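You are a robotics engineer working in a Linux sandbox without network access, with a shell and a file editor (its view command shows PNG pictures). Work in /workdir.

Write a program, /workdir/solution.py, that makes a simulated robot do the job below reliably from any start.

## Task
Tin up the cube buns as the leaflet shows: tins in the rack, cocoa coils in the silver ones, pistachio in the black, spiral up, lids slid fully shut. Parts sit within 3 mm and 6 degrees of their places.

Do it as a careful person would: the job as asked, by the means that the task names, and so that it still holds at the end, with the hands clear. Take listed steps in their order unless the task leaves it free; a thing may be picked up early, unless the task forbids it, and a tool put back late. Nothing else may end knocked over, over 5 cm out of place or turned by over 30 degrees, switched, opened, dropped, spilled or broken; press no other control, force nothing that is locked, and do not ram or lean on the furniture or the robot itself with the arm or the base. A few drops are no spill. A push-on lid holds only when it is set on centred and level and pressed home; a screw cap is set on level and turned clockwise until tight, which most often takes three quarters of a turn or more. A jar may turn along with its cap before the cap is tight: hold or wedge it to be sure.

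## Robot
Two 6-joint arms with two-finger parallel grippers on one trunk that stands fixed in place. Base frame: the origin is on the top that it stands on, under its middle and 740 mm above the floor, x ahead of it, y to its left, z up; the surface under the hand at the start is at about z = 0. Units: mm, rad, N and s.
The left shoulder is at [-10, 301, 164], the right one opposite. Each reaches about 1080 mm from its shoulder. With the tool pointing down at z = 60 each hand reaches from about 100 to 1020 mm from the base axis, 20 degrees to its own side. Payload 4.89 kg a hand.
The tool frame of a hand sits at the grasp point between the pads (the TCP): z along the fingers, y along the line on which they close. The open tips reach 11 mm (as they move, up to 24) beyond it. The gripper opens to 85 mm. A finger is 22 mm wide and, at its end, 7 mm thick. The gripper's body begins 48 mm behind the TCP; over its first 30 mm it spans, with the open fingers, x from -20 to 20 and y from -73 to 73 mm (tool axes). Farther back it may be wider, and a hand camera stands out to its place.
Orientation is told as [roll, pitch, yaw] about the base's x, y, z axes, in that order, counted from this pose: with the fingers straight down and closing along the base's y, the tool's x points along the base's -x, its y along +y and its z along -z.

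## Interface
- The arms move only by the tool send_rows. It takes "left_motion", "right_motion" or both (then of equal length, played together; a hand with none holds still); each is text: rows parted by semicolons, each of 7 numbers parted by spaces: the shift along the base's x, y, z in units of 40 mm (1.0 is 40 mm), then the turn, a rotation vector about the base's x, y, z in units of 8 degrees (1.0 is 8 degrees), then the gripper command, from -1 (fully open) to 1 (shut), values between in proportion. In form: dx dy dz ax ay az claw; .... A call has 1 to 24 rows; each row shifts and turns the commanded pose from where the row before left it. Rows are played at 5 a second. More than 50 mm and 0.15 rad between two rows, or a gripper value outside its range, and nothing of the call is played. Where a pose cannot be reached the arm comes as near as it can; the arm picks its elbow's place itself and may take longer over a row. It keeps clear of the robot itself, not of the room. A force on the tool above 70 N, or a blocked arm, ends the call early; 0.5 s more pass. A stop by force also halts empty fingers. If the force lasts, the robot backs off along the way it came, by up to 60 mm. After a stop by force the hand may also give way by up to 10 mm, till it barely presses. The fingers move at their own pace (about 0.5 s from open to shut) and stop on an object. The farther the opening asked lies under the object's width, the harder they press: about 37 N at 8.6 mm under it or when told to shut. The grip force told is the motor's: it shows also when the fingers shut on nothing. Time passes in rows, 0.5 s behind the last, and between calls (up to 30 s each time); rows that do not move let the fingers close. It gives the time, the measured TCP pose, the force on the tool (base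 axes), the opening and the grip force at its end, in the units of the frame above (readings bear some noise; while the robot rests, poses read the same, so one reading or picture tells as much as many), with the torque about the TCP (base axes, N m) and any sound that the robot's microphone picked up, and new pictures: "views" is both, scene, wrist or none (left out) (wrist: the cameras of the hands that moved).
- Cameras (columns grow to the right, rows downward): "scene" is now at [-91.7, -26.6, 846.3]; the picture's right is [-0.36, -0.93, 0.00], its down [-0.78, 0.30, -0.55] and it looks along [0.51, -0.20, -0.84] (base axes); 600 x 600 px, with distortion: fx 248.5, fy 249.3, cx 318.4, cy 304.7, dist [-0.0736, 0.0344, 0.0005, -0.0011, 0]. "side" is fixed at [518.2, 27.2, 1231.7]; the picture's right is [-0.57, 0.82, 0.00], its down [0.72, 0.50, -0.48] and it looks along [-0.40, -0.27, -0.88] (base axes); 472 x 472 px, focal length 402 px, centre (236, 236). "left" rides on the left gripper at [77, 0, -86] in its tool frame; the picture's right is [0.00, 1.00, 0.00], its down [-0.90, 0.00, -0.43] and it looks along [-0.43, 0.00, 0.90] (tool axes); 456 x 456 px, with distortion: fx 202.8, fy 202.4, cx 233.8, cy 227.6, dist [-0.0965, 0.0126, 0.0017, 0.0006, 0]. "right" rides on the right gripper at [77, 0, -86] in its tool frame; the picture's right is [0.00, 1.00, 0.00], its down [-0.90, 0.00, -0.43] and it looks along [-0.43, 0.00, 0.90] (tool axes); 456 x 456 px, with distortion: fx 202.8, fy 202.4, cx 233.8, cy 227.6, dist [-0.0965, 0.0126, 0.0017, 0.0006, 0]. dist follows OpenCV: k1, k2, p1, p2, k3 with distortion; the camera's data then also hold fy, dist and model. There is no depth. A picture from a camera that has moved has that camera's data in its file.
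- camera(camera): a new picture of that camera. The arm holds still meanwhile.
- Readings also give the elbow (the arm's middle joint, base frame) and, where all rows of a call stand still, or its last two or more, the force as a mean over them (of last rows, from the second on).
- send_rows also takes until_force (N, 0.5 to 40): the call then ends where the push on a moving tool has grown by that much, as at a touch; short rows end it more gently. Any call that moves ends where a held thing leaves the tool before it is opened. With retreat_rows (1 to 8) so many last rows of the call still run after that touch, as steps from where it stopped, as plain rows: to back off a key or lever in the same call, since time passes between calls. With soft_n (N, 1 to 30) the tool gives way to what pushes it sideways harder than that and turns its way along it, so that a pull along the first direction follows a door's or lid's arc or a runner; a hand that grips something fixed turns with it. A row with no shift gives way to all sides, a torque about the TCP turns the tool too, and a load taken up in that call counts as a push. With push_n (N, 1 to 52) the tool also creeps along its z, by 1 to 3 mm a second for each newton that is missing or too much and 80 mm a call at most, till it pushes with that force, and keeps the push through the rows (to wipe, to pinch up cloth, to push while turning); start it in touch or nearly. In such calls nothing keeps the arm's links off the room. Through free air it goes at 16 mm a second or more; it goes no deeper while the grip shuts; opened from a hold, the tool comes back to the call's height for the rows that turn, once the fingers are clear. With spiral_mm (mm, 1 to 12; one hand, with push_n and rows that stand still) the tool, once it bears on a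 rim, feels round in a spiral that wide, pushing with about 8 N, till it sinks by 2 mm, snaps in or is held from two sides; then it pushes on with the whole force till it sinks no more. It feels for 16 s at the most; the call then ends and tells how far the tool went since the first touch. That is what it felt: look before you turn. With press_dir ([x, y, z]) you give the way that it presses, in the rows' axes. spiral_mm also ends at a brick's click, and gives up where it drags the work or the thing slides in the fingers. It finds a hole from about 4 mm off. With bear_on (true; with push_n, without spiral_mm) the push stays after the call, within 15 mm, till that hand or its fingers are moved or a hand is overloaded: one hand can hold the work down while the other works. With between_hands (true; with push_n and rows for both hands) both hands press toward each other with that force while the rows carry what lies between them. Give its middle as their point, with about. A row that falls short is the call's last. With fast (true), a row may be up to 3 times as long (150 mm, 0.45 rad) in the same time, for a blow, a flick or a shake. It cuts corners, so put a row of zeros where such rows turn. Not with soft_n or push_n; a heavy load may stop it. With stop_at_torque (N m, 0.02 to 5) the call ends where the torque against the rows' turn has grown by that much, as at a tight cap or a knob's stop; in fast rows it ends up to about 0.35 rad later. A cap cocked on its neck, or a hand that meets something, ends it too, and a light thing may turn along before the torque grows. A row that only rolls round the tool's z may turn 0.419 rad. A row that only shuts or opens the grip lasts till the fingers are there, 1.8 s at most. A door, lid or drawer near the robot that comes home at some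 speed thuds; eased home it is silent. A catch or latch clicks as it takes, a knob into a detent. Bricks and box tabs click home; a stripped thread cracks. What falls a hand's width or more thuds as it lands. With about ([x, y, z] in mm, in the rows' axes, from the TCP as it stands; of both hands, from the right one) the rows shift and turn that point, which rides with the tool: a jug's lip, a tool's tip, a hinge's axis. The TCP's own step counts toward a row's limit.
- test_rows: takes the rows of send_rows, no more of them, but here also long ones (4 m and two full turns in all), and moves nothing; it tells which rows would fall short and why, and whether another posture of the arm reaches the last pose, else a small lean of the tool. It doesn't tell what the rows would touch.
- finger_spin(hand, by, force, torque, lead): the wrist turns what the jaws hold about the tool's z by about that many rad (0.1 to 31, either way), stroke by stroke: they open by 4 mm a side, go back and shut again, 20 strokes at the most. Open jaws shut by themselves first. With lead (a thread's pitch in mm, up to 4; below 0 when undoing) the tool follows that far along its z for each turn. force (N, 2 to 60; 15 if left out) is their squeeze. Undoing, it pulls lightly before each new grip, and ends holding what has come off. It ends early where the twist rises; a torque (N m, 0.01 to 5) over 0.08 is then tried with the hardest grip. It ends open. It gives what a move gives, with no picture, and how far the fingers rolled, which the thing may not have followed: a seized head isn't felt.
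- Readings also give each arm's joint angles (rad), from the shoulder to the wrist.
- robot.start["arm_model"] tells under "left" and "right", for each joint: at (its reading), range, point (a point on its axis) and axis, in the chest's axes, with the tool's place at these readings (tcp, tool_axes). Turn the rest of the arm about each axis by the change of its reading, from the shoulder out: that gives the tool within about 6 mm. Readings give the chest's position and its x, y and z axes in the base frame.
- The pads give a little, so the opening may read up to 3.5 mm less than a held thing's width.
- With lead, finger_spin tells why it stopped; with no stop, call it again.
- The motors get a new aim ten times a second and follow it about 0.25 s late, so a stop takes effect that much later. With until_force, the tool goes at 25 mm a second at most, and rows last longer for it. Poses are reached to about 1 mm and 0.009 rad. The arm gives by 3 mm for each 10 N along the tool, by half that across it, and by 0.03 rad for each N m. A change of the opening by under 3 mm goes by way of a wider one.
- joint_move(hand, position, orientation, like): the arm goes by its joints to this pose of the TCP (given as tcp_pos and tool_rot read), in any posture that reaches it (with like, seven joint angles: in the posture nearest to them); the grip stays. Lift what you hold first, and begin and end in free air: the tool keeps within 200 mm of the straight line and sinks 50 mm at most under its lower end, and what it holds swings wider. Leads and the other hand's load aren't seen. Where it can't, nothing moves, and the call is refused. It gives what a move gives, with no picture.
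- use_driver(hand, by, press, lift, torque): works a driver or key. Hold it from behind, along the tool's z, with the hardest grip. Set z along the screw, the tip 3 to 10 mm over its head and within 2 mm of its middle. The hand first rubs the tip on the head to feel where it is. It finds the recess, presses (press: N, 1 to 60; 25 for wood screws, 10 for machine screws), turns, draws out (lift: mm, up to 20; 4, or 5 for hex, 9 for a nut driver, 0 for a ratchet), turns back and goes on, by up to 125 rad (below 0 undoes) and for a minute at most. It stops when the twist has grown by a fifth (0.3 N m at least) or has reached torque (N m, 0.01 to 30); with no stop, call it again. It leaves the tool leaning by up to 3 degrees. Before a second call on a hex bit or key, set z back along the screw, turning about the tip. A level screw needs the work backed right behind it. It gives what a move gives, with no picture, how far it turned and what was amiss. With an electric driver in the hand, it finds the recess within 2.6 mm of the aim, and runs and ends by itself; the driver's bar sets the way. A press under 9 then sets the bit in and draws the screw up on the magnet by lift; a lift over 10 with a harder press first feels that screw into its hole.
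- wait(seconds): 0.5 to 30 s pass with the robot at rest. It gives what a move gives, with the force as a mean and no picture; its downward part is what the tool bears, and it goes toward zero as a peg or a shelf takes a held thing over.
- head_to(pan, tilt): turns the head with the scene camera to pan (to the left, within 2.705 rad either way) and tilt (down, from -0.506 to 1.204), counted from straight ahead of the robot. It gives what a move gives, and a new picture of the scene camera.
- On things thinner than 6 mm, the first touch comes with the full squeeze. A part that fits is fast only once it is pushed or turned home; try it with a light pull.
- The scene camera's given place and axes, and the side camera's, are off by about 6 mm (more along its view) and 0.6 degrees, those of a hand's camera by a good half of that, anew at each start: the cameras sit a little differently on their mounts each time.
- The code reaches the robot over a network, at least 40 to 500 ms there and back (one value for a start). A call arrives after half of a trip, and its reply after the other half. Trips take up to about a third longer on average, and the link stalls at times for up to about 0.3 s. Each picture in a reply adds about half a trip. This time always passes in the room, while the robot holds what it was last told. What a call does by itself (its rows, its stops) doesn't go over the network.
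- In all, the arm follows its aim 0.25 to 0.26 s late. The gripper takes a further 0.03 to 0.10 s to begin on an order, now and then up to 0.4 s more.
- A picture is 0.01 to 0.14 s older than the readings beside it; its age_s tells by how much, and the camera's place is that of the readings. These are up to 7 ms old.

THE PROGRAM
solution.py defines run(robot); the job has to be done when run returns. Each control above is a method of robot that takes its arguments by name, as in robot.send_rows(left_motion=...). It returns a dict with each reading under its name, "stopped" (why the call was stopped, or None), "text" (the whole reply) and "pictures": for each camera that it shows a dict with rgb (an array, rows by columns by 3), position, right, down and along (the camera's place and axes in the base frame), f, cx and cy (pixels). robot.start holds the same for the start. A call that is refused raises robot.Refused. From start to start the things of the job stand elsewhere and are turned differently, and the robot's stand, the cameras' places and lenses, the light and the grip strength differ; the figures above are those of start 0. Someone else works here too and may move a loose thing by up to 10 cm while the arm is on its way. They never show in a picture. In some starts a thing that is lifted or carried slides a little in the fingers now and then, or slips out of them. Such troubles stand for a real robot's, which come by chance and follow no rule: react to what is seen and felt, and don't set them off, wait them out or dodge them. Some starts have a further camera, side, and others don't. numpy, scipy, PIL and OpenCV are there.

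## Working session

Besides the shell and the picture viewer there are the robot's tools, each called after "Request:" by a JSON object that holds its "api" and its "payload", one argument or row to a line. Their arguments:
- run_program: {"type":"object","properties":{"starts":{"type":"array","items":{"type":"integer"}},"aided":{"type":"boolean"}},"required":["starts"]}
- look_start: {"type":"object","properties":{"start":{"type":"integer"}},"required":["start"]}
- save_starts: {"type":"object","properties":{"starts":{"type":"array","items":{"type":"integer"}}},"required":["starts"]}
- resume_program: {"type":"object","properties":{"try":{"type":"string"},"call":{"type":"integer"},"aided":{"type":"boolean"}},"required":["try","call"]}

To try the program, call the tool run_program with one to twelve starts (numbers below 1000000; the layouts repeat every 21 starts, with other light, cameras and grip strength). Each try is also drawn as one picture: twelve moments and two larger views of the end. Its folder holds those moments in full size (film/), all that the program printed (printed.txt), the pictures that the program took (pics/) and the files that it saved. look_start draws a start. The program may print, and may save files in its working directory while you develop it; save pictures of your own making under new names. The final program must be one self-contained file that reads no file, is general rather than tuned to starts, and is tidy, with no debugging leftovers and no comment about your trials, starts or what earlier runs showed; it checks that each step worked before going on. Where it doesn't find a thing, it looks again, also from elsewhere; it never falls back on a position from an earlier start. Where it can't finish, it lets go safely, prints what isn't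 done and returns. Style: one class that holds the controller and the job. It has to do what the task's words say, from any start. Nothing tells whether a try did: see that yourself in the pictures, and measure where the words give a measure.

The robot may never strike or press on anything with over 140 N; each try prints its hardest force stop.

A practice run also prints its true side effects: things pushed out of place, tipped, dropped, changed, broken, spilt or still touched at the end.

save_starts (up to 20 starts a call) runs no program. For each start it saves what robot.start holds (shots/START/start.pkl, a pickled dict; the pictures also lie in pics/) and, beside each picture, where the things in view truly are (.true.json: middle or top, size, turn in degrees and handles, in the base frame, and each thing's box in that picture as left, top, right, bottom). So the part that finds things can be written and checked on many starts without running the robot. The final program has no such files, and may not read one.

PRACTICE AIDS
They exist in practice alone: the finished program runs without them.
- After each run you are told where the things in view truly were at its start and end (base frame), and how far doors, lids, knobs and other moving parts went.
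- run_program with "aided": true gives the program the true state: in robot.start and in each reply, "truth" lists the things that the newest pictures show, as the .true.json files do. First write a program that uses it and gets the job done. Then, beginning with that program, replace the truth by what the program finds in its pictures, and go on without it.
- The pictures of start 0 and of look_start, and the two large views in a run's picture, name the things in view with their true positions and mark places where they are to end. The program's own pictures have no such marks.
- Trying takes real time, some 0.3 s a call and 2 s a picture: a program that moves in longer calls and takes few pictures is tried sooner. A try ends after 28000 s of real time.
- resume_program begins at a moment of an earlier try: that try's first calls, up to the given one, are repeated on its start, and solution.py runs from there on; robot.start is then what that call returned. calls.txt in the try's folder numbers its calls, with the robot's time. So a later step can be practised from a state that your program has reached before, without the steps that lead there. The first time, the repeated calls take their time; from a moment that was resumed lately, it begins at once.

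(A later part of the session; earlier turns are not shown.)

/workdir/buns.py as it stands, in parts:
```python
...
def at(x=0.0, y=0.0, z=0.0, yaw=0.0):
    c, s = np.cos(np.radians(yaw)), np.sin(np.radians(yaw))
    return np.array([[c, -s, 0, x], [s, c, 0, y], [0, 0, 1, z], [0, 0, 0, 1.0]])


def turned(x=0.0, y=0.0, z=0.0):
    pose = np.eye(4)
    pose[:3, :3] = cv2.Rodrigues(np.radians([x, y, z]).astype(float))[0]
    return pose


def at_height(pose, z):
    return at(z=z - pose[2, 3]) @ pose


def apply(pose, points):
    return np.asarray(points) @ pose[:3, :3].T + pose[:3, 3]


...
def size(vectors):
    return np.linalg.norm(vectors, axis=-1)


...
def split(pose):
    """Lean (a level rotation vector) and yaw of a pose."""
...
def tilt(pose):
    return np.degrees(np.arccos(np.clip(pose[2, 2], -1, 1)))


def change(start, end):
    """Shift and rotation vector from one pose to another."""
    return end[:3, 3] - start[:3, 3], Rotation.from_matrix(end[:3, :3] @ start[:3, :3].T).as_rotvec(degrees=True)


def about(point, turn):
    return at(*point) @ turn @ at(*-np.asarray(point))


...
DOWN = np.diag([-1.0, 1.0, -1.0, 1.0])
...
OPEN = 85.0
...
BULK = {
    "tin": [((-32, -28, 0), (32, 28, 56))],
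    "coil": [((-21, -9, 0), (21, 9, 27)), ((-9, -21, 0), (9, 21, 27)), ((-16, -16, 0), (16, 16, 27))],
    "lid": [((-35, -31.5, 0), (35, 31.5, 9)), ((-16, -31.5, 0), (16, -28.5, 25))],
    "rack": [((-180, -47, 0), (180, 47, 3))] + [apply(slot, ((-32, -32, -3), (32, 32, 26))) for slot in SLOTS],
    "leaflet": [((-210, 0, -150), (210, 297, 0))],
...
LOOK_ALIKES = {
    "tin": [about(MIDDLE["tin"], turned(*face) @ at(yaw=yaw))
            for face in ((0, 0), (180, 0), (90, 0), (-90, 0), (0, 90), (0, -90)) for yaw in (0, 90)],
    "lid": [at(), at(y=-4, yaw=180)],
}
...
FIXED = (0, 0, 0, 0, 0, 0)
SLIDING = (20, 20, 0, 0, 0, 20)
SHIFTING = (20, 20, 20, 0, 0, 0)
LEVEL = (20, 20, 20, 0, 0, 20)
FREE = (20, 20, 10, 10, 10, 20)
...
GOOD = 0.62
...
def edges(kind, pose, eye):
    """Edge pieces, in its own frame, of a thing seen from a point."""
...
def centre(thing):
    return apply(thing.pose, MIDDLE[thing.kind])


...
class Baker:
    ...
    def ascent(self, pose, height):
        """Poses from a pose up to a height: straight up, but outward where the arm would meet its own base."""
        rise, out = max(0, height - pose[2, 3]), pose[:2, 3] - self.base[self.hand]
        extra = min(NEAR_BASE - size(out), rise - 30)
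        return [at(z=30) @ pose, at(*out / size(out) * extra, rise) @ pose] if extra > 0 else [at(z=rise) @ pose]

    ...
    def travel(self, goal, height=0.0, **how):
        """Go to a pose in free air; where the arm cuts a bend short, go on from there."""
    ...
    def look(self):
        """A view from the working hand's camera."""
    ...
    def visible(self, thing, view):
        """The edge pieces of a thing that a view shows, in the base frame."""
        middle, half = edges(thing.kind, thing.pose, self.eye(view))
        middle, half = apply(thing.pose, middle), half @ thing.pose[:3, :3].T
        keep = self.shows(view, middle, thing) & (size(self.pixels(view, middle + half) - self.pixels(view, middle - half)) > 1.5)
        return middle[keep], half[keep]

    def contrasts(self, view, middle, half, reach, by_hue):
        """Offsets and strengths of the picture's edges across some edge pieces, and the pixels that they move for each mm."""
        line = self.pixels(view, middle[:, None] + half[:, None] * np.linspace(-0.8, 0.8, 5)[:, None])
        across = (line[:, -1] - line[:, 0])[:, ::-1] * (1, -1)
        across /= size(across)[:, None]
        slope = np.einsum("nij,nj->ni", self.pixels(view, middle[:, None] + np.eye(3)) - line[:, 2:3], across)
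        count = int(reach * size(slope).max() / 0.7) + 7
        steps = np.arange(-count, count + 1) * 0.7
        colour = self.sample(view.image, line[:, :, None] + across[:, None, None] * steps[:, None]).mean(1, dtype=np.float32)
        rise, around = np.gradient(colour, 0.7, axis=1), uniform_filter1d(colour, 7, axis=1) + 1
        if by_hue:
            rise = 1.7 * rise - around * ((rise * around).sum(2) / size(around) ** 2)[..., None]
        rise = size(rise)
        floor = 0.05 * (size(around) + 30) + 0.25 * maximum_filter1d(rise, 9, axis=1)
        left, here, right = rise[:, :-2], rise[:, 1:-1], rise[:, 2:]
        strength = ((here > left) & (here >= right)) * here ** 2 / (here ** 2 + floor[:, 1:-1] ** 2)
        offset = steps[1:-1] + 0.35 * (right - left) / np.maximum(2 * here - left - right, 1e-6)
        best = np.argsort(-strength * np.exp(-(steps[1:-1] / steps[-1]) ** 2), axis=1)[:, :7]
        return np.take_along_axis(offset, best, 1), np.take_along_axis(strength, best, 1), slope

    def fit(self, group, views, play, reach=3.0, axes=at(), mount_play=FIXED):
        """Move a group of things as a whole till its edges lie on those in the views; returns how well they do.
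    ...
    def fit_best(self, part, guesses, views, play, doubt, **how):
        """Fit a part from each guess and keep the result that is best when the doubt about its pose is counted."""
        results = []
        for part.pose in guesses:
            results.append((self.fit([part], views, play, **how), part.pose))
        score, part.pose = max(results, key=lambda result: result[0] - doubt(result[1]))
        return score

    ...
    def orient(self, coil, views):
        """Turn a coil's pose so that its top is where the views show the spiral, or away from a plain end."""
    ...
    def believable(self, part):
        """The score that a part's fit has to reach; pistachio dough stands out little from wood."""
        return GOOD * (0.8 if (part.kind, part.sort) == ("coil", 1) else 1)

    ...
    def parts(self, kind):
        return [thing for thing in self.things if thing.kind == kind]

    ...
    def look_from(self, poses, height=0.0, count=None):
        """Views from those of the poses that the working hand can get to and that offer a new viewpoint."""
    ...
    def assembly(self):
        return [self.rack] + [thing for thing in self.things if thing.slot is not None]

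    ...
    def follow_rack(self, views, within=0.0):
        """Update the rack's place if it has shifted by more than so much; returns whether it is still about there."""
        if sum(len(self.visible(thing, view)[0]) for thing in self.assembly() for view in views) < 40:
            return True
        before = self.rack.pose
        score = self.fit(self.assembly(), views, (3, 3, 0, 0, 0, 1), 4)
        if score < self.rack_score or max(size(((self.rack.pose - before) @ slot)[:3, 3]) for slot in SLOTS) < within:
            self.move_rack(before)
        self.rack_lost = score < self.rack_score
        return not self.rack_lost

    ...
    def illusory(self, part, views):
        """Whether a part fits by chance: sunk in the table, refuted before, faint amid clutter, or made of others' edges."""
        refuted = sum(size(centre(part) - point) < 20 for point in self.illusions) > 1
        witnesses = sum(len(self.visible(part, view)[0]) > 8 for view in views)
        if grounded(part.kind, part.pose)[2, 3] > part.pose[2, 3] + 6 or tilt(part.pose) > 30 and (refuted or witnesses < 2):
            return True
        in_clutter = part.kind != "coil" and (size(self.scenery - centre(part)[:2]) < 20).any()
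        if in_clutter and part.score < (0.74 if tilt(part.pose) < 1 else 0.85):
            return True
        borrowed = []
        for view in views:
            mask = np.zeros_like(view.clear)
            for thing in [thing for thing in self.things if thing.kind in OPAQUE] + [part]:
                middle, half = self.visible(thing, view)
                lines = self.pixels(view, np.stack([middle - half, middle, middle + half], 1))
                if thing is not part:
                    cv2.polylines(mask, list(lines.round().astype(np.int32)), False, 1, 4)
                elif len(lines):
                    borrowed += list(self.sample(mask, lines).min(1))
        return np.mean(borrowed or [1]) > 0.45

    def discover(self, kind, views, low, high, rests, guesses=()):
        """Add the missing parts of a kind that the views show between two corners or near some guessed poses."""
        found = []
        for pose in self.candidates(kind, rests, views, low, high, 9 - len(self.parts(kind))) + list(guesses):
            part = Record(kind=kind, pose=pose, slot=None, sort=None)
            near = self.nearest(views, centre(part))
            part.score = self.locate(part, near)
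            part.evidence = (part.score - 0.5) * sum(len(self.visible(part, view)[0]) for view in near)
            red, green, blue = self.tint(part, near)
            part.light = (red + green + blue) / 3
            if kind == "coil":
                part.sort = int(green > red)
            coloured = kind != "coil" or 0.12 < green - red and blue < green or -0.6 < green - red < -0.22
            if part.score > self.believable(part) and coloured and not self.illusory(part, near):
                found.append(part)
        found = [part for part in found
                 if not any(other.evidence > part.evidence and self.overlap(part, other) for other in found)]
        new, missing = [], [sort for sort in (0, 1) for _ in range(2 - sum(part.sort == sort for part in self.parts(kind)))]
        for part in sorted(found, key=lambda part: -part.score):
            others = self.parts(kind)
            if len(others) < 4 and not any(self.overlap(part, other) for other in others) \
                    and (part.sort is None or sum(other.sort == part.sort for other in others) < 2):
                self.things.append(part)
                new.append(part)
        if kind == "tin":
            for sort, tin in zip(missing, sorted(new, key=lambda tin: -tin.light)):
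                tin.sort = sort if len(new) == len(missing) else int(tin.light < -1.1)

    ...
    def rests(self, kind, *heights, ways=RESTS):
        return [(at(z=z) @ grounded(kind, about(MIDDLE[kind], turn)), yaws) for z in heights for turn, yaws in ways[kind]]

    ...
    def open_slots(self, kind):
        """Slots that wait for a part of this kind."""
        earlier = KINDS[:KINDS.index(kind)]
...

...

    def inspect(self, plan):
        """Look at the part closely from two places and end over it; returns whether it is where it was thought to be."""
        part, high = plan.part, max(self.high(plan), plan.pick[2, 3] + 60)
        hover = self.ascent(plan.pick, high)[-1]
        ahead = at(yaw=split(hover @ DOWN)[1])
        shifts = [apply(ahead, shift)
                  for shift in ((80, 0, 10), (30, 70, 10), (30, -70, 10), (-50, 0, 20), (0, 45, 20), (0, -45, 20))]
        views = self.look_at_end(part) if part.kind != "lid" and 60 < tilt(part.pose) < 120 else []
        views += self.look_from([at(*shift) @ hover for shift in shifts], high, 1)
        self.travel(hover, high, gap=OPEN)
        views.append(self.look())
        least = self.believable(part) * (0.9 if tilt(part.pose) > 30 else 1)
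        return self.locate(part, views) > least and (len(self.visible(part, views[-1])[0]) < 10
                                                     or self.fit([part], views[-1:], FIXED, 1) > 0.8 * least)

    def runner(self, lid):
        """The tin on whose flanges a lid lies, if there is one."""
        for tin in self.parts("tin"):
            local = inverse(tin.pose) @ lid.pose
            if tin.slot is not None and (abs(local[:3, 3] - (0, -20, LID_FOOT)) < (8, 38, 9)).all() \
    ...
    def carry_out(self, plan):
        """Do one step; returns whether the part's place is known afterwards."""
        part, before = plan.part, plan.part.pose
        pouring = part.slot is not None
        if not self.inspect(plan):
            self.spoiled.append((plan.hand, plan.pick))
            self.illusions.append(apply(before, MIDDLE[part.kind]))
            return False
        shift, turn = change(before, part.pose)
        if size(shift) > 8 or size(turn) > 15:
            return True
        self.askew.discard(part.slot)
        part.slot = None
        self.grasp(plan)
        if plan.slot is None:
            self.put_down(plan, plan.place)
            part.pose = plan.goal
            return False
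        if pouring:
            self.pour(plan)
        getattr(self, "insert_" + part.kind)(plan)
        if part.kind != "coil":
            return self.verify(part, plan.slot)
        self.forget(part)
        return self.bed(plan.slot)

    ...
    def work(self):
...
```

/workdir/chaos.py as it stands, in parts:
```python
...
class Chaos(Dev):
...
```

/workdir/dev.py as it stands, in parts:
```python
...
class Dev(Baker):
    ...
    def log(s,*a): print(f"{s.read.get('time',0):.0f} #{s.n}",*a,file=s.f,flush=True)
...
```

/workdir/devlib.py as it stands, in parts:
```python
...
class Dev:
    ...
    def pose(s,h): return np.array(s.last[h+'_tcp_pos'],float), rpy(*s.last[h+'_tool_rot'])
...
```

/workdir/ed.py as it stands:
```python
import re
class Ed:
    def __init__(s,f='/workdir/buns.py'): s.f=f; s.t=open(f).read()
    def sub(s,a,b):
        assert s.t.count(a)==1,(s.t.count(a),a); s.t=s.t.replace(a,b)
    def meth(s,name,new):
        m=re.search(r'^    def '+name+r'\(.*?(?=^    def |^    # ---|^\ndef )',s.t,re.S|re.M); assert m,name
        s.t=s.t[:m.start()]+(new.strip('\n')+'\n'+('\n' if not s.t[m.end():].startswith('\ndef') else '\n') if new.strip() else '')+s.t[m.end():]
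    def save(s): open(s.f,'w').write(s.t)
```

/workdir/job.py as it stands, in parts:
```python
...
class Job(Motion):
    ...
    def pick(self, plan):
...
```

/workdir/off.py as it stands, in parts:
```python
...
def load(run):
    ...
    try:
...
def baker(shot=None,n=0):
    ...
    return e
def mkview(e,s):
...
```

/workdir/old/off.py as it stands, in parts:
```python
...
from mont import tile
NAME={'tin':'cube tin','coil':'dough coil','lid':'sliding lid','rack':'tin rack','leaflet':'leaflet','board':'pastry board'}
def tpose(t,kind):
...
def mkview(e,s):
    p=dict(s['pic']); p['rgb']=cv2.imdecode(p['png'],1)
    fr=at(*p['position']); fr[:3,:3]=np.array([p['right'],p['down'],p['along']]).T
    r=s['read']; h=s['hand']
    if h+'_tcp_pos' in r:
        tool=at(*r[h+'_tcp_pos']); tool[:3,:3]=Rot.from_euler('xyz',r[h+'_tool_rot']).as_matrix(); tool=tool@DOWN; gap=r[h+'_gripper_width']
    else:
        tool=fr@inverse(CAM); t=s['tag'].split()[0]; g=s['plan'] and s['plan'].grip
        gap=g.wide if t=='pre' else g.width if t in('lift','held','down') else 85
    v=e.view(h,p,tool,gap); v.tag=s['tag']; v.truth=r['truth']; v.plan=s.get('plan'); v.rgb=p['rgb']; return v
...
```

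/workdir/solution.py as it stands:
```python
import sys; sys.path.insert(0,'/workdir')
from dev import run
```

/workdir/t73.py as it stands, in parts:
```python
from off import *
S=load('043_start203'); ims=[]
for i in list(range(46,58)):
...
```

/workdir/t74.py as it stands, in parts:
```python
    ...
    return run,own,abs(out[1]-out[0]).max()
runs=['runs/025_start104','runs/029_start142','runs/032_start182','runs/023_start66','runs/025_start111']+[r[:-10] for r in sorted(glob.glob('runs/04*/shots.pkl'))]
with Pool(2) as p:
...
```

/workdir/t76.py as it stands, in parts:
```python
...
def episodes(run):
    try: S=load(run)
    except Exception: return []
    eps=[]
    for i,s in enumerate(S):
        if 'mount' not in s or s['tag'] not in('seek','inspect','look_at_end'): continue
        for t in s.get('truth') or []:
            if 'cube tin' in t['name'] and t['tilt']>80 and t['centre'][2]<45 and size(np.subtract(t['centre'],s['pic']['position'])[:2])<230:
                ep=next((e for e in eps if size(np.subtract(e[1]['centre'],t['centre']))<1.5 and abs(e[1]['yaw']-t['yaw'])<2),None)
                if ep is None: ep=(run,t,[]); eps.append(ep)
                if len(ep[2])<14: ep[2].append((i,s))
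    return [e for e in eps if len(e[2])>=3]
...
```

```bash
cd /workdir && python - <<'E'
from ed import Ed
e=Ed()
e.meth('locate','''
    def tell_apart(self, part, views):
        """Choose among the poses in which a part looks much the same; a tin's mouth is where it accounts for more edges."""
        first, (margin, weight) = part.pose, (0.1, 0) if part.kind == "lid" else (0.01, 0.45)

        def doubt(pose):
            part.pose = pose
            return margin * (size(change(first, pose)[1]) > 45) - weight * np.log(1 + self.shown(part, views))

        self.fit_best(part, [first @ turn for turn in LOOK_ALIKES[part.kind]], views, FREE, doubt)

    def locate(self, part, views):
        """Fit a loose part freely; it is taken to be level, or on the table, where that fits about as well."""
        score = self.fit([part], views, FREE, 4)
        least = score if part.kind == "tin" and tilt(part.pose) > 30 else 0
        if part.kind == "coil":
            self.orient(part, views)
        elif score > 0.6 * GOOD and (part.kind == "lid" or tilt(part.pose) > 30 and not part.inspected):
            self.tell_apart(part, views)
        level = about(centre(part), turned(*-split(part.pose)[0])) @ part.pose
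        nearly_level = tilt(part.pose) < (7 if part.kind == "coil" else 10)
        options = [(part.pose, SHIFTING, 0)]
        if part.kind == "coil":
            options = [] if nearly_level else options + [(part.pose, FREE, -0.15)]
        if nearly_level:
            options += [(level, LEVEL, 0.05)] + [(at_height(level, 0), SLIDING, 0.12)] * int(level[2, 3] < 4)
        results = []
        for part.pose, play, favour in options:
            results.append((self.fit([part], views, play, 2), favour, part.pose))
        score, _, part.pose = max(results, key=lambda result: result[0] + result[1])
        return max(score, least)
''')
e.sub('''    def contrasts(self, view''','''    def shown(self, thing, views):
        return sum(len(self.visible(thing, view)[0]) for view in views)

    def contrasts(self, view''')
e.sub("if sum(len(self.visible(thing, view)[0]) for thing in self.assembly() for view in views) < 40:","if sum(self.shown(thing, views) for thing in self.assembly()) < 40:")
e.sub("witnesses = sum(len(self.visible(part, view)[0]) > 8 for view in views)","witnesses = sum(self.shown(part, [view]) > 8 for view in views)")
e.sub("part.evidence = (part.score - 0.5) * sum(len(self.visible(part, view)[0]) for view in near)","part.evidence = (part.score - 0.5) * self.shown(part, near)")
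e.sub("part = Record(kind=kind, pose=pose, slot=None, sort=None)","part = Record(kind=kind, pose=pose, slot=None, sort=None, inspected=False)")
e.meth('look_at_end','''
    def look_at_side(self, part, *sides):
        """A view of one of these sides of a tumbled part, counted in degrees round from its own axis."""
        x, y = part.pose[:2, 2 if tilt(part.pose) < 150 else 0]
        axis = at(*centre(part)[:2], 120, np.degrees(np.arctan2(y, x)))
        poses = [axis @ at(yaw=side + yaw) @ at(*offset) @ DOWN
                 for side in sides for yaw, *offset in ((0, -70, 0), (90, 77, 135), (270, 77, -135))]
        return self.look_from(sorted(poses, key=lambda pose: size(change(self.aim[self.hand], pose)[1])), 120, 1)
''')
e.meth('inspect','''
    def inspect(self, plan):
        """Look at the part closely from several places and end over it; returns whether it is where it was thought to be."""
        part, high, views = plan.part, max(self.high(plan), plan.pick[2, 3] + 60), []
        hover = self.ascent(plan.pick, high)[-1]
        ahead = at(yaw=split(hover @ DOWN)[1])
        shifts = [apply(ahead, shift)
                  for shift in ((80, 0, 10), (30, 70, 10), (30, -70, 10), (-50, 0, 20), (0, 45, 20), (0, -45, 20))]
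        if part.kind == "coil" and 60 < tilt(part.pose) < 120:
            views = self.look_at_side(part, 0, 180)
        elif part.kind == "tin" and tilt(part.pose) > 60 and not part.inspected:
            views = [view for side in range(0, 360, 90) for view in self.look_at_side(part, side)]
        views += self.look_from([at(*shift) @ hover for shift in shifts], high, 1)
        self.travel(hover, high, gap=OPEN)
        views.append(self.look())
        score, least = self.locate(part, views), self.believable(part) * (0.9 if tilt(part.pose) > 30 else 1)
        part.inspected = True
        return score > least and (self.shown(part, views[-1:]) < 10 or self.fit([part], views[-1:], FIXED, 1) > 0.8 * least)
''')
e.sub('''        shift, turn = change(before, part.pose)
        if size(shift) > 8 or size(turn) > 15:
            return True
''','''        shift, turn = change(before, part.pose)
        if size(turn) > 15:
            self.spoiled.append((plan.hand, plan.pick))
        if size(shift) > 8 or size(turn) > 15:
            return True
''')
e.save()
E
cat > t77.py <<'E'
from off import *
import itertools
for run in ('029_start142','039_start184','043_start203'):
    S=load(run)
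    for tag,g in itertools.groupby(enumerate(S),key=lambda a:'i' if a[1]['tag'] in('inspect','look_at_end') else a[1]['tag']):
        g=list(g)[:8]
        if tag not in('i','seek'): continue
        pos=np.array(g[-1][1]['pic']['position'])
        T=[t for t in g[-1][1]['truth'] if 'cube tin' in t['name'] and t['tilt']>80 and size(np.subtract(t['centre'],pos)[:2])<200]
        if not T: continue
        t=T[0]; e=baker(g[0][1]); e.things=[x for x in e.things if x.kind in BULK and not(x.kind=='tin' and size(centre(x)-t['centre'])<30)]
        V=[mkview(e,s) for _,s in g]; old=e.parts('tin'); c=np.array(t['centre'][:2])
        e.discover('tin',V,c-200,c+200,e.rests('tin',2))
        print(run,tag,g[0][0],len(g),t['centre'],t['tilt'],t['yaw'],[(centre(p).round(),p.pose[:3,2].round(1),round(tilt(p.pose)),round(p.score,2)) for p in e.parts('tin') if not any(p is o for o in old)])
E
python t77.py; grep -h "class.*Chaos\|MODE" runs/03[01]_*/solution.py | sort | uniq -c
```

```text
029_start142 seek 40 4 [226.0, 304.0, 30.0] 86 147.0 []
029_start142 i 44 2 [226.0, 304.0, 30.0] 86 147.0 []
029_start142 i 49 3 [226.0, 304.0, 30.0] 86 147.0 []
029_start142 seek 52 4 [226.0, 304.0, 30.0] 86 147.0 [(array([226., 304.,  31.]), array([ 0.8, -0.5,  0.1]), 85, np.float64(0.74))]
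029_start142 i 56 3 [226.0, 304.0, 30.0] 86 147.0 [(array([366., 175.,  37.]), array([-1. ,  0. ,  0.1]), 87, np.float64(0.92))]
039_start184 seek 41 4 [236.0, 275.0, 30.0] 86 113.0 [(array([235., 274.,  33.]), array([ 0.4, -0.9, -0. ]), 93, np.float64(0.68))]
039_start184 i 45 2 [236.0, 275.0, 30.0] 86 113.0 [(array([236., 274.,  30.]), array([-0.4,  0.9,  0.1]), 86, np.float64(0.69))]
039_start184 seek 47 4 [236.0, 275.0, 30.0] 86 113.0 [(array([230., 420.,  28.]), array([ 0., -0.,  1.]), 0, np.float64(1.07)), (array([236., 274.,  32.]), array([-0.4,  0.9,  0.1]), 87, np.float64(0.64))]
039_start184 i 51 2 [236.0, 275.0, 30.0] 86 113.0 [(array([236., 274.,  31.]), array([-0.4,  0.9,  0.1]), 85, np.float64(0.68))]
039_start184 i 56 8 [236.0, 275.0, 30.0] 86 113.0 [(array([238., 276.,  29.]), array([ 0.4, -0.9, -0.1]), 93, np.float64(0.7))]
043_start203 seek 46 4 [21.0, 156.0, 30.0] 86 -93.0 [(array([ 21., 156.,  31.]), array([-0.1, -1. ,  0.1]), 86, np.float64(0.79))]
043_start203 i 50 8 [21.0, 156.0, 30.0] 86 -93.0 [(array([ 22., 155.,  32.]), array([-0. , -1. ,  0.1]), 85, np.float64(0.92))]
     12     Chaos.MODE=dict(tin=['tumble','tumble','near'],coil=['tumble','tumble','path'],lid=['near']); Chaos.PROB=0.6; Chaos.PER=dict(tin=2,coil=1,lid=0)
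```

```bash
cd /workdir && cat > solution.py <<'E'
import sys; sys.path.insert(0,'/workdir')
from chaos import *
class TinsOnly(Chaos):
    def step(s):
        return bool(s.open_slots('tin')) and s.searches['tin']<2 and s.n<190 and super().step()
def run(robot):
    Chaos.MODE=dict(tin=['tumble']); Chaos.PROB=0.85; Chaos.PER=dict(tin=4,coil=0,lid=0)
    TinsOnly(robot).work()
E
```

```text
(no output)
```

Request:
{"api": "run_program", "payload": {
  "starts": [207,203,208,209,142,184],
  "aided": true
}}

```text
start 207: the program ran to its end; ended at 708 s after 542 calls; force stops 0; side effects: none; picture: runs/044_start207/film.png
truly, at the start (base frame, mm): tin rack middle [244.0, 130.0, 15.0], turned -91.0 degrees; cube tin middle [69.0, 115.0, 28.0], turned -96.0 degrees; cocoa dough coil middle [425.0, 225.0, 19.0], turned 152.0 degrees; sliding lid middle [185.0, -129.0, 13.0], turned 25.0 degrees; cube tin middle [309.0, 404.0, 28.0], turned 170.0 degrees; pistachio dough coil middle [444.0, -259.0, 14.0], turned 75.0 degrees; sliding lid middle [123.0, -258.0, 13.0], turned -110.0 degrees; cube tin middle [205.0, 452.0, 28.0], turned -51.0 degrees; cocoa dough coil middle [344.0, 156.0, 22.0], turned -18.0 degrees; sliding lid middle [238.0, -261.0, 13.0], turned -105.0 degrees; cube tin middle [501.0, 318.0, 28.0], turned 93.0 degrees; pistachio dough coil middle [420.0, 336.0, 14.0], turned 90.0 degrees; sliding lid middle [436.0, -92.0, 13.0], turned 23.0 degrees; leaflet middle [601.0, 55.0, 133.0], turned -89.0 degrees; pastry board middle [378.0, 119.0, 4.0], turned -88.0 degrees
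truly, at the end (base frame, mm): tin rack middle [244.0, 130.0, 15.0], turned -91.0 degrees; cube tin middle [258.0, 262.0, 31.0], turned -91.0 degrees; cocoa dough coil middle [425.0, 225.0, 19.0], turned 152.0 degrees; sliding lid middle [185.0, -129.0, 13.0], turned 25.0 degrees; cube tin middle [255.0, 175.0, 31.0], turned -91.0 degrees; pistachio dough coil middle [444.0, -259.0, 14.0], turned 75.0 degrees; sliding lid middle [123.0, -258.0, 13.0], turned -110.0 degrees; cube tin middle [252.0, 87.0, 31.0], turned 89.0 degrees; cocoa dough coil middle [344.0, 156.0, 22.0], turned -18.0 degrees; sliding lid middle [238.0, -261.0, 13.0], turned -105.0 degrees; cube tin middle [251.0, -1.0, 31.0], turned -92.0 degrees; pistachio dough coil middle [420.0, 336.0, 14.0], turned 90.0 degrees; sliding lid middle [436.0, -92.0, 13.0], turned 23.0 degrees; pastry board middle [378.0, 119.0, 4.0], turned -88.0 degrees; leaflet middle [601.0, 55.0, 133.0], turned -89.0 degrees
Trouble with a tin: the held thing left the tool
Trouble with a tin: the held thing left the tool
Trouble with a tin: the held thing left the tool
Trouble with a tin: the held thing left the tool
Not in place: coil 1, coil 2, coil 3, coil 4, lid 1, lid 2, lid 3, lid 4

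start 203: the program ran to its end; ended at 864 s after 680 calls; force stops 0; side effects: none; picture: runs/044_start203/film.png
truly, at the start (base frame, mm): tin rack middle [212.0, -91.0, 15.0], turned -90.0 degrees; cube tin middle [40.0, 99.0, 28.0], turned -160.0 degrees; cocoa dough coil middle [162.0, 199.0, 14.0], turned 150.0 degrees; sliding lid middle [334.0, -329.0, 13.0], turned 112.0 degrees; cube tin middle [66.0, 273.0, 28.0], turned -125.0 degrees; pistachio dough coil middle [-1.0, -245.0, 14.0], turned -125.0 degrees; sliding lid middle [216.0, -390.0, 13.0], turned -91.0 degrees; cube tin middle [369.0, 269.0, 28.0], turned -153.0 degrees; cocoa dough coil middle [306.0, 34.0, 22.0], turned -23.0 degrees; sliding lid middle [97.0, -189.0, 13.0], turned 154.0 degrees; cube tin middle [94.0, -75.0, 28.0], turned 85.0 degrees; pistachio dough coil middle [400.0, -94.0, 14.0], turned -16.0 degrees; sliding lid middle [325.0, -510.0, 13.0], turned -98.0 degrees; leaflet middle [542.0, -159.0, 133.0], turned -90.0 degrees; pastry board middle [326.0, -100.0, 4.0], turned -90.0 degrees
truly, at the end (base frame, mm): tin rack middle [212.0, -91.0, 15.0], turned -90.0 degrees; cube tin middle [221.0, 41.0, 31.0], turned -90.0 degrees; cocoa dough coil middle [162.0, 199.0, 14.0], turned 150.0 degrees; sliding lid middle [334.0, -329.0, 13.0], turned 112.0 degrees; cube tin middle [220.0, -223.0, 31.0], turned 90.0 degrees; pistachio dough coil middle [-1.0, -245.0, 14.0], turned -125.0 degrees; sliding lid middle [216.0, -390.0, 13.0], turned -91.0 degrees; cube tin middle [367.0, 266.0, 30.0], turned -153.0 degrees; cocoa dough coil middle [306.0, 34.0, 22.0], turned -23.0 degrees; sliding lid middle [97.0, -189.0, 13.0], turned 154.0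 degrees; cube tin middle [221.0, -48.0, 31.0], turned 90.0 degrees; pistachio dough coil middle [400.0, -94.0, 14.0], turned -16.0 degrees; sliding lid middle [325.0, -510.0, 13.0], turned -98.0 degrees; pastry board middle [326.0, -100.0, 4.0], turned -90.0 degrees; leaflet middle [542.0, -159.0, 133.0], turned -90.0 degrees
Trouble with a tin: the held thing left the tool
Trouble with a tin: the held thing left the tool
Trouble with a tin: the held thing left the tool
Not in place: tin 3, coil 1, coil 2, coil 3, coil 4, lid 1, lid 2, lid 3, lid 4

start 208: the program ran to its end; ended at 1133 s after 778 calls; force stops 0; side effects: none; picture: runs/044_start208/film.png
truly, at the start (base frame, mm): tin rack middle [252.0, -50.0, 15.0], turned -90.0 degrees; cube tin middle [447.0, 145.0, 28.0], turned 42.0 degrees; cocoa dough coil middle [99.0, 11.0, 14.0], turned -138.0 degrees; sliding lid middle [121.0, -102.0, 13.0], turned 65.0 degrees; cube tin middle [273.0, 237.0, 28.0], turned 74.0 degrees; pistachio dough coil middle [469.0, -240.0, 19.0], turned -63.0 degrees; sliding lid middle [308.0, -303.0, 13.0], turned -76.0 degrees; cube tin middle [291.0, 329.0, 28.0], turned -79.0 degrees; cocoa dough coil middle [155.0, 107.0, 14.0], turned -175.0 degrees; sliding lid middle [453.0, -388.0, 13.0], turned -156.0 degrees; cube tin middle [39.0, 135.0, 28.0], turned -54.0 degrees; pistachio dough coil middle [439.0, 271.0, 14.0], turned 115.0 degrees; sliding lid middle [190.0, -317.0, 13.0], turned -19.0 degrees; leaflet middle [624.0, -95.0, 133.0], turned -92.0 degrees; pastry board middle [411.0, -89.0, 4.0], turned -81.0 degrees
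truly, at the end (base frame, mm): tin rack middle [252.0, -50.0, 15.0], turned -90.0 degrees; cube tin middle [261.0, 81.0, 31.0], turned 90.0 degrees; cocoa dough coil middle [99.0, 11.0, 14.0], turned -138.0 degrees; sliding lid middle [121.0, -102.0, 13.0], turned 65.0 degrees; cube tin middle [262.0, -183.0, 31.0], turned -90.0 degrees; pistachio dough coil middle [469.0, -240.0, 19.0], turned -63.0 degrees; sliding lid middle [308.0, -303.0, 13.0], turned -76.0 degrees; cube tin middle [448.0, 144.0, 28.0], turned 127.0 degrees; cocoa dough coil middle [155.0, 107.0, 14.0], turned -175.0 degrees; sliding lid middle [453.0, -388.0, 13.0], turned -156.0 degrees; cube tin middle [261.0, -6.0, 31.0], turned -90.0 degrees; pistachio dough coil middle [439.0, 271.0, 14.0], turned 115.0 degrees; sliding lid middle [190.0, -317.0, 13.0], turned -19.0 degrees; pastry board middle [411.0, -89.0, 4.0], turned -81.0 degrees
Trouble with a tin: the fingers did not close on the part
Trouble with a tin: the held thing left the tool
Trouble with a tin: the held thing left the tool
Trouble with a tin: the held thing left the tool
Not in place: tin 3, coil 1, coil 2, coil 3, coil 4, lid 1, lid 2, lid 3, lid 4

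start 209: the program ran to its end; ended at 1064 s after 825 calls; force stops 0; side effects: none; picture: runs/044_start209/film.png
truly, at the start (base frame, mm): tin rack middle [252.0, -150.0, 15.0], turned -90.0 degrees; cube tin middle [327.0, 95.0, 28.0], turned -5.0 degrees; cocoa dough coil middle [407.0, -100.0, 22.0], turned -121.0 degrees; sliding lid middle [328.0, -455.0, 13.0], turned 4.0 degrees; cube tin middle [320.0, 205.0, 28.0], turned -131.0 degrees; pistachio dough coil middle [441.0, -213.0, 22.0], turned -11.0 degrees; sliding lid middle [320.0, -566.0, 13.0], turned -72.0 degrees; cube tin middle [531.0, 111.0, 28.0], turned 27.0 degrees; cocoa dough coil middle [432.0, 43.0, 14.0], turned 132.0 degrees; sliding lid middle [103.0, -202.0, 13.0], turned -160.0 degrees; cube tin middle [81.0, 164.0, 28.0], turned 81.0 degrees; pistachio dough coil middle [97.0, -78.0, 14.0], turned -4.0 degrees; sliding lid middle [182.0, -613.0, 13.0], turned 112.0 degrees; pastry board middle [420.0, -167.0, 4.0], turned -90.0 degrees; leaflet middle [609.0, -197.0, 133.0], turned -85.0 degrees
truly, at the end (base frame, mm): tin rack middle [252.0, -150.0, 15.0], turned -90.0 degrees; cube tin middle [260.0, -194.0, 31.0], turned 90.0 degrees; cocoa dough coil middle [407.0, -100.0, 22.0], turned -121.0 degrees; sliding lid middle [328.0, -455.0, 13.0], turned 4.0 degrees; cube tin middle [261.0, -106.0, 31.0], turned 90.0 degrees; pistachio dough coil middle [441.0, -213.0, 22.0], turned -11.0 degrees; sliding lid middle [320.0, -566.0, 13.0], turned -72.0 degrees; cube tin middle [476.0, 295.0, 38.0], turned -23.0 degrees; cocoa dough coil middle [426.0, 7.0, 14.0], turned 95.0 degrees; sliding lid middle [103.0, -202.0, 13.0], turned -160.0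 degrees; cube tin middle [261.0, -283.0, 31.0], turned 90.0 degrees; pistachio dough coil middle [97.0, -78.0, 14.0], turned -4.0 degrees; sliding lid middle [182.0, -613.0, 13.0], turned 112.0 degrees; pastry board middle [420.0, -167.0, 4.0], turned -90.0 degrees
Trouble with a tin: the held thing left the tool
Trouble with a tin: the held thing left the tool
Trouble with a tin: the held thing left the tool
Trouble with a tin: the held thing left the tool
Not in place: tin 1, coil 1, coil 2, coil 3, coil 4, lid 1, lid 2, lid 3, lid 4

start 142: the program ran to its end; ended at 342 s after 285 calls; force stops 0; side effects: none; picture: runs/044_start142/film.png
truly, at the start (base frame, mm): tin rack middle [266.0, 43.0, 15.0], turned -88.0 degrees; cube tin middle [224.0, 304.0, 28.0], turned 147.0 degrees; cocoa dough coil middle [475.0, -36.0, 14.0], turned 21.0 degrees; sliding lid middle [212.0, -286.0, 13.0], turned 29.0 degrees; cube tin middle [452.0, 278.0, 28.0], turned 140.0 degrees; pistachio dough coil middle [440.0, -225.0, 14.0], turned -10.0 degrees; sliding lid middle [306.0, -412.0, 13.0], turned -101.0 degrees; cube tin middle [230.0, 420.0, 28.0], turned -166.0 degrees; cocoa dough coil middle [131.0, -18.0, 14.0], turned 158.0 degrees; sliding lid middle [529.0, -203.0, 13.0], turned 107.0 degrees; cube tin middle [361.0, 304.0, 28.0], turned -93.0 degrees; pistachio dough coil middle [131.0, 116.0, 14.0], turned -78.0 degrees; sliding lid middle [353.0, -244.0, 13.0], turned -105.0 degrees; leaflet middle [631.0, 92.0, 133.0], turned -90.0 degrees; pastry board middle [376.0, 50.0, 4.0], turned -90.0 degrees; brownie pack middle [146.0, -685.0, 9.0], turned -4.0 degrees
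truly, at the end (base frame, mm): tin rack middle [266.0, 43.0, 15.0], turned -88.0 degrees; cube tin middle [275.0, -2.0, 31.0], turned 91.0 degrees; cocoa dough coil middle [475.0, -36.0, 14.0], turned 21.0 degrees; sliding lid middle [212.0, -286.0, 13.0], turned 29.0 degrees; cube tin middle [273.0, 86.0, 31.0], turned 92.0 degrees; pistachio dough coil middle [440.0, -225.0, 14.0], turned -10.0 degrees; sliding lid middle [306.0, -412.0, 13.0], turned -101.0 degrees; cube tin middle [272.0, 175.0, 31.0], turned -88.0 degrees; cocoa dough coil middle [131.0, -18.0, 14.0], turned 158.0 degrees; sliding lid middle [529.0, -203.0, 13.0], turned 107.0 degrees; cube tin middle [279.0, -89.0, 31.0], turned -88.0 degrees; pistachio dough coil middle [131.0, 116.0, 14.0], turned -78.0 degrees; sliding lid middle [353.0, -244.0, 13.0], turned -105.0 degrees; pastry board middle [376.0, 50.0, 4.0], turned -90.0 degrees; leaflet middle [631.0, 92.0, 133.0], turned -90.0 degrees
Trouble with a tin: the held thing left the tool
Trouble with a tin: the held thing left the tool
Not in place: coil 1, coil 2, coil 3, coil 4, lid 1, lid 2, lid 3, lid 4

start 184: the program ran to its end; ended at 519 s after 468 calls; force stops 0; side effects: none; picture: runs/044_start184/film.png
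truly, at the start (base frame, mm): tin rack middle [266.0, 43.0, 15.0], turned -88.0 degrees; cube tin middle [224.0, 304.0, 28.0], turned 147.0 degrees; cocoa dough coil middle [475.0, -36.0, 14.0], turned 21.0 degrees; sliding lid middle [212.0, -286.0, 13.0], turned 29.0 degrees; cube tin middle [452.0, 278.0, 28.0], turned 140.0 degrees; pistachio dough coil middle [440.0, -225.0, 14.0], turned -10.0 degrees; sliding lid middle [306.0, -412.0, 13.0], turned -101.0 degrees; cube tin middle [230.0, 420.0, 28.0], turned -166.0 degrees; cocoa dough coil middle [131.0, -18.0, 14.0], turned 158.0 degrees; sliding lid middle [529.0, -203.0, 13.0], turned 107.0 degrees; cube tin middle [361.0, 304.0, 28.0], turned -93.0 degrees; pistachio dough coil middle [131.0, 116.0, 14.0], turned -78.0 degrees; sliding lid middle [353.0, -244.0, 13.0], turned -105.0 degrees; leaflet middle [631.0, 92.0, 133.0], turned -90.0 degrees; pastry board middle [376.0, 50.0, 4.0], turned -90.0 degrees; brownie pack middle [146.0, -685.0, 9.0], turned -4.0 degrees
truly, at the end (base frame, mm): tin rack middle [266.0, 43.0, 15.0], turned -88.0 degrees; cube tin middle [275.0, 0.0, 31.0], turned 92.0 degrees; cocoa dough coil middle [475.0, -36.0, 14.0], turned 21.0 degrees; sliding lid middle [212.0, -286.0, 13.0], turned 29.0 degrees; cube tin middle [275.0, 88.0, 31.0], turned 92.0 degrees; pistachio dough coil middle [440.0, -225.0, 14.0], turned -10.0 degrees; sliding lid middle [306.0, -412.0, 13.0], turned -101.0 degrees; cube tin middle [272.0, 175.0, 31.0], turned 92.0 degrees; cocoa dough coil middle [131.0, -18.0, 14.0], turned 158.0 degrees; sliding lid middle [529.0, -203.0, 13.0], turned 107.0 degrees; cube tin middle [279.0, -89.0, 31.0], turned -89.0 degrees; pistachio dough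 coil middle [131.0, 116.0, 14.0], turned -78.0 degrees; sliding lid middle [353.0, -244.0, 13.0], turned -105.0 degrees; pastry board middle [376.0, 50.0, 4.0], turned -90.0 degrees; leaflet middle [631.0, 92.0, 133.0], turned -90.0 degrees
Trouble with a tin: the held thing left the tool
Trouble with a tin: the held thing left the tool
Trouble with a tin: the held thing left the tool
Trouble with a tin: the held thing left the tool
Not in place: coil 1, coil 2, coil 3, coil 4, lid 1, lid 2, lid 3, lid 4
```

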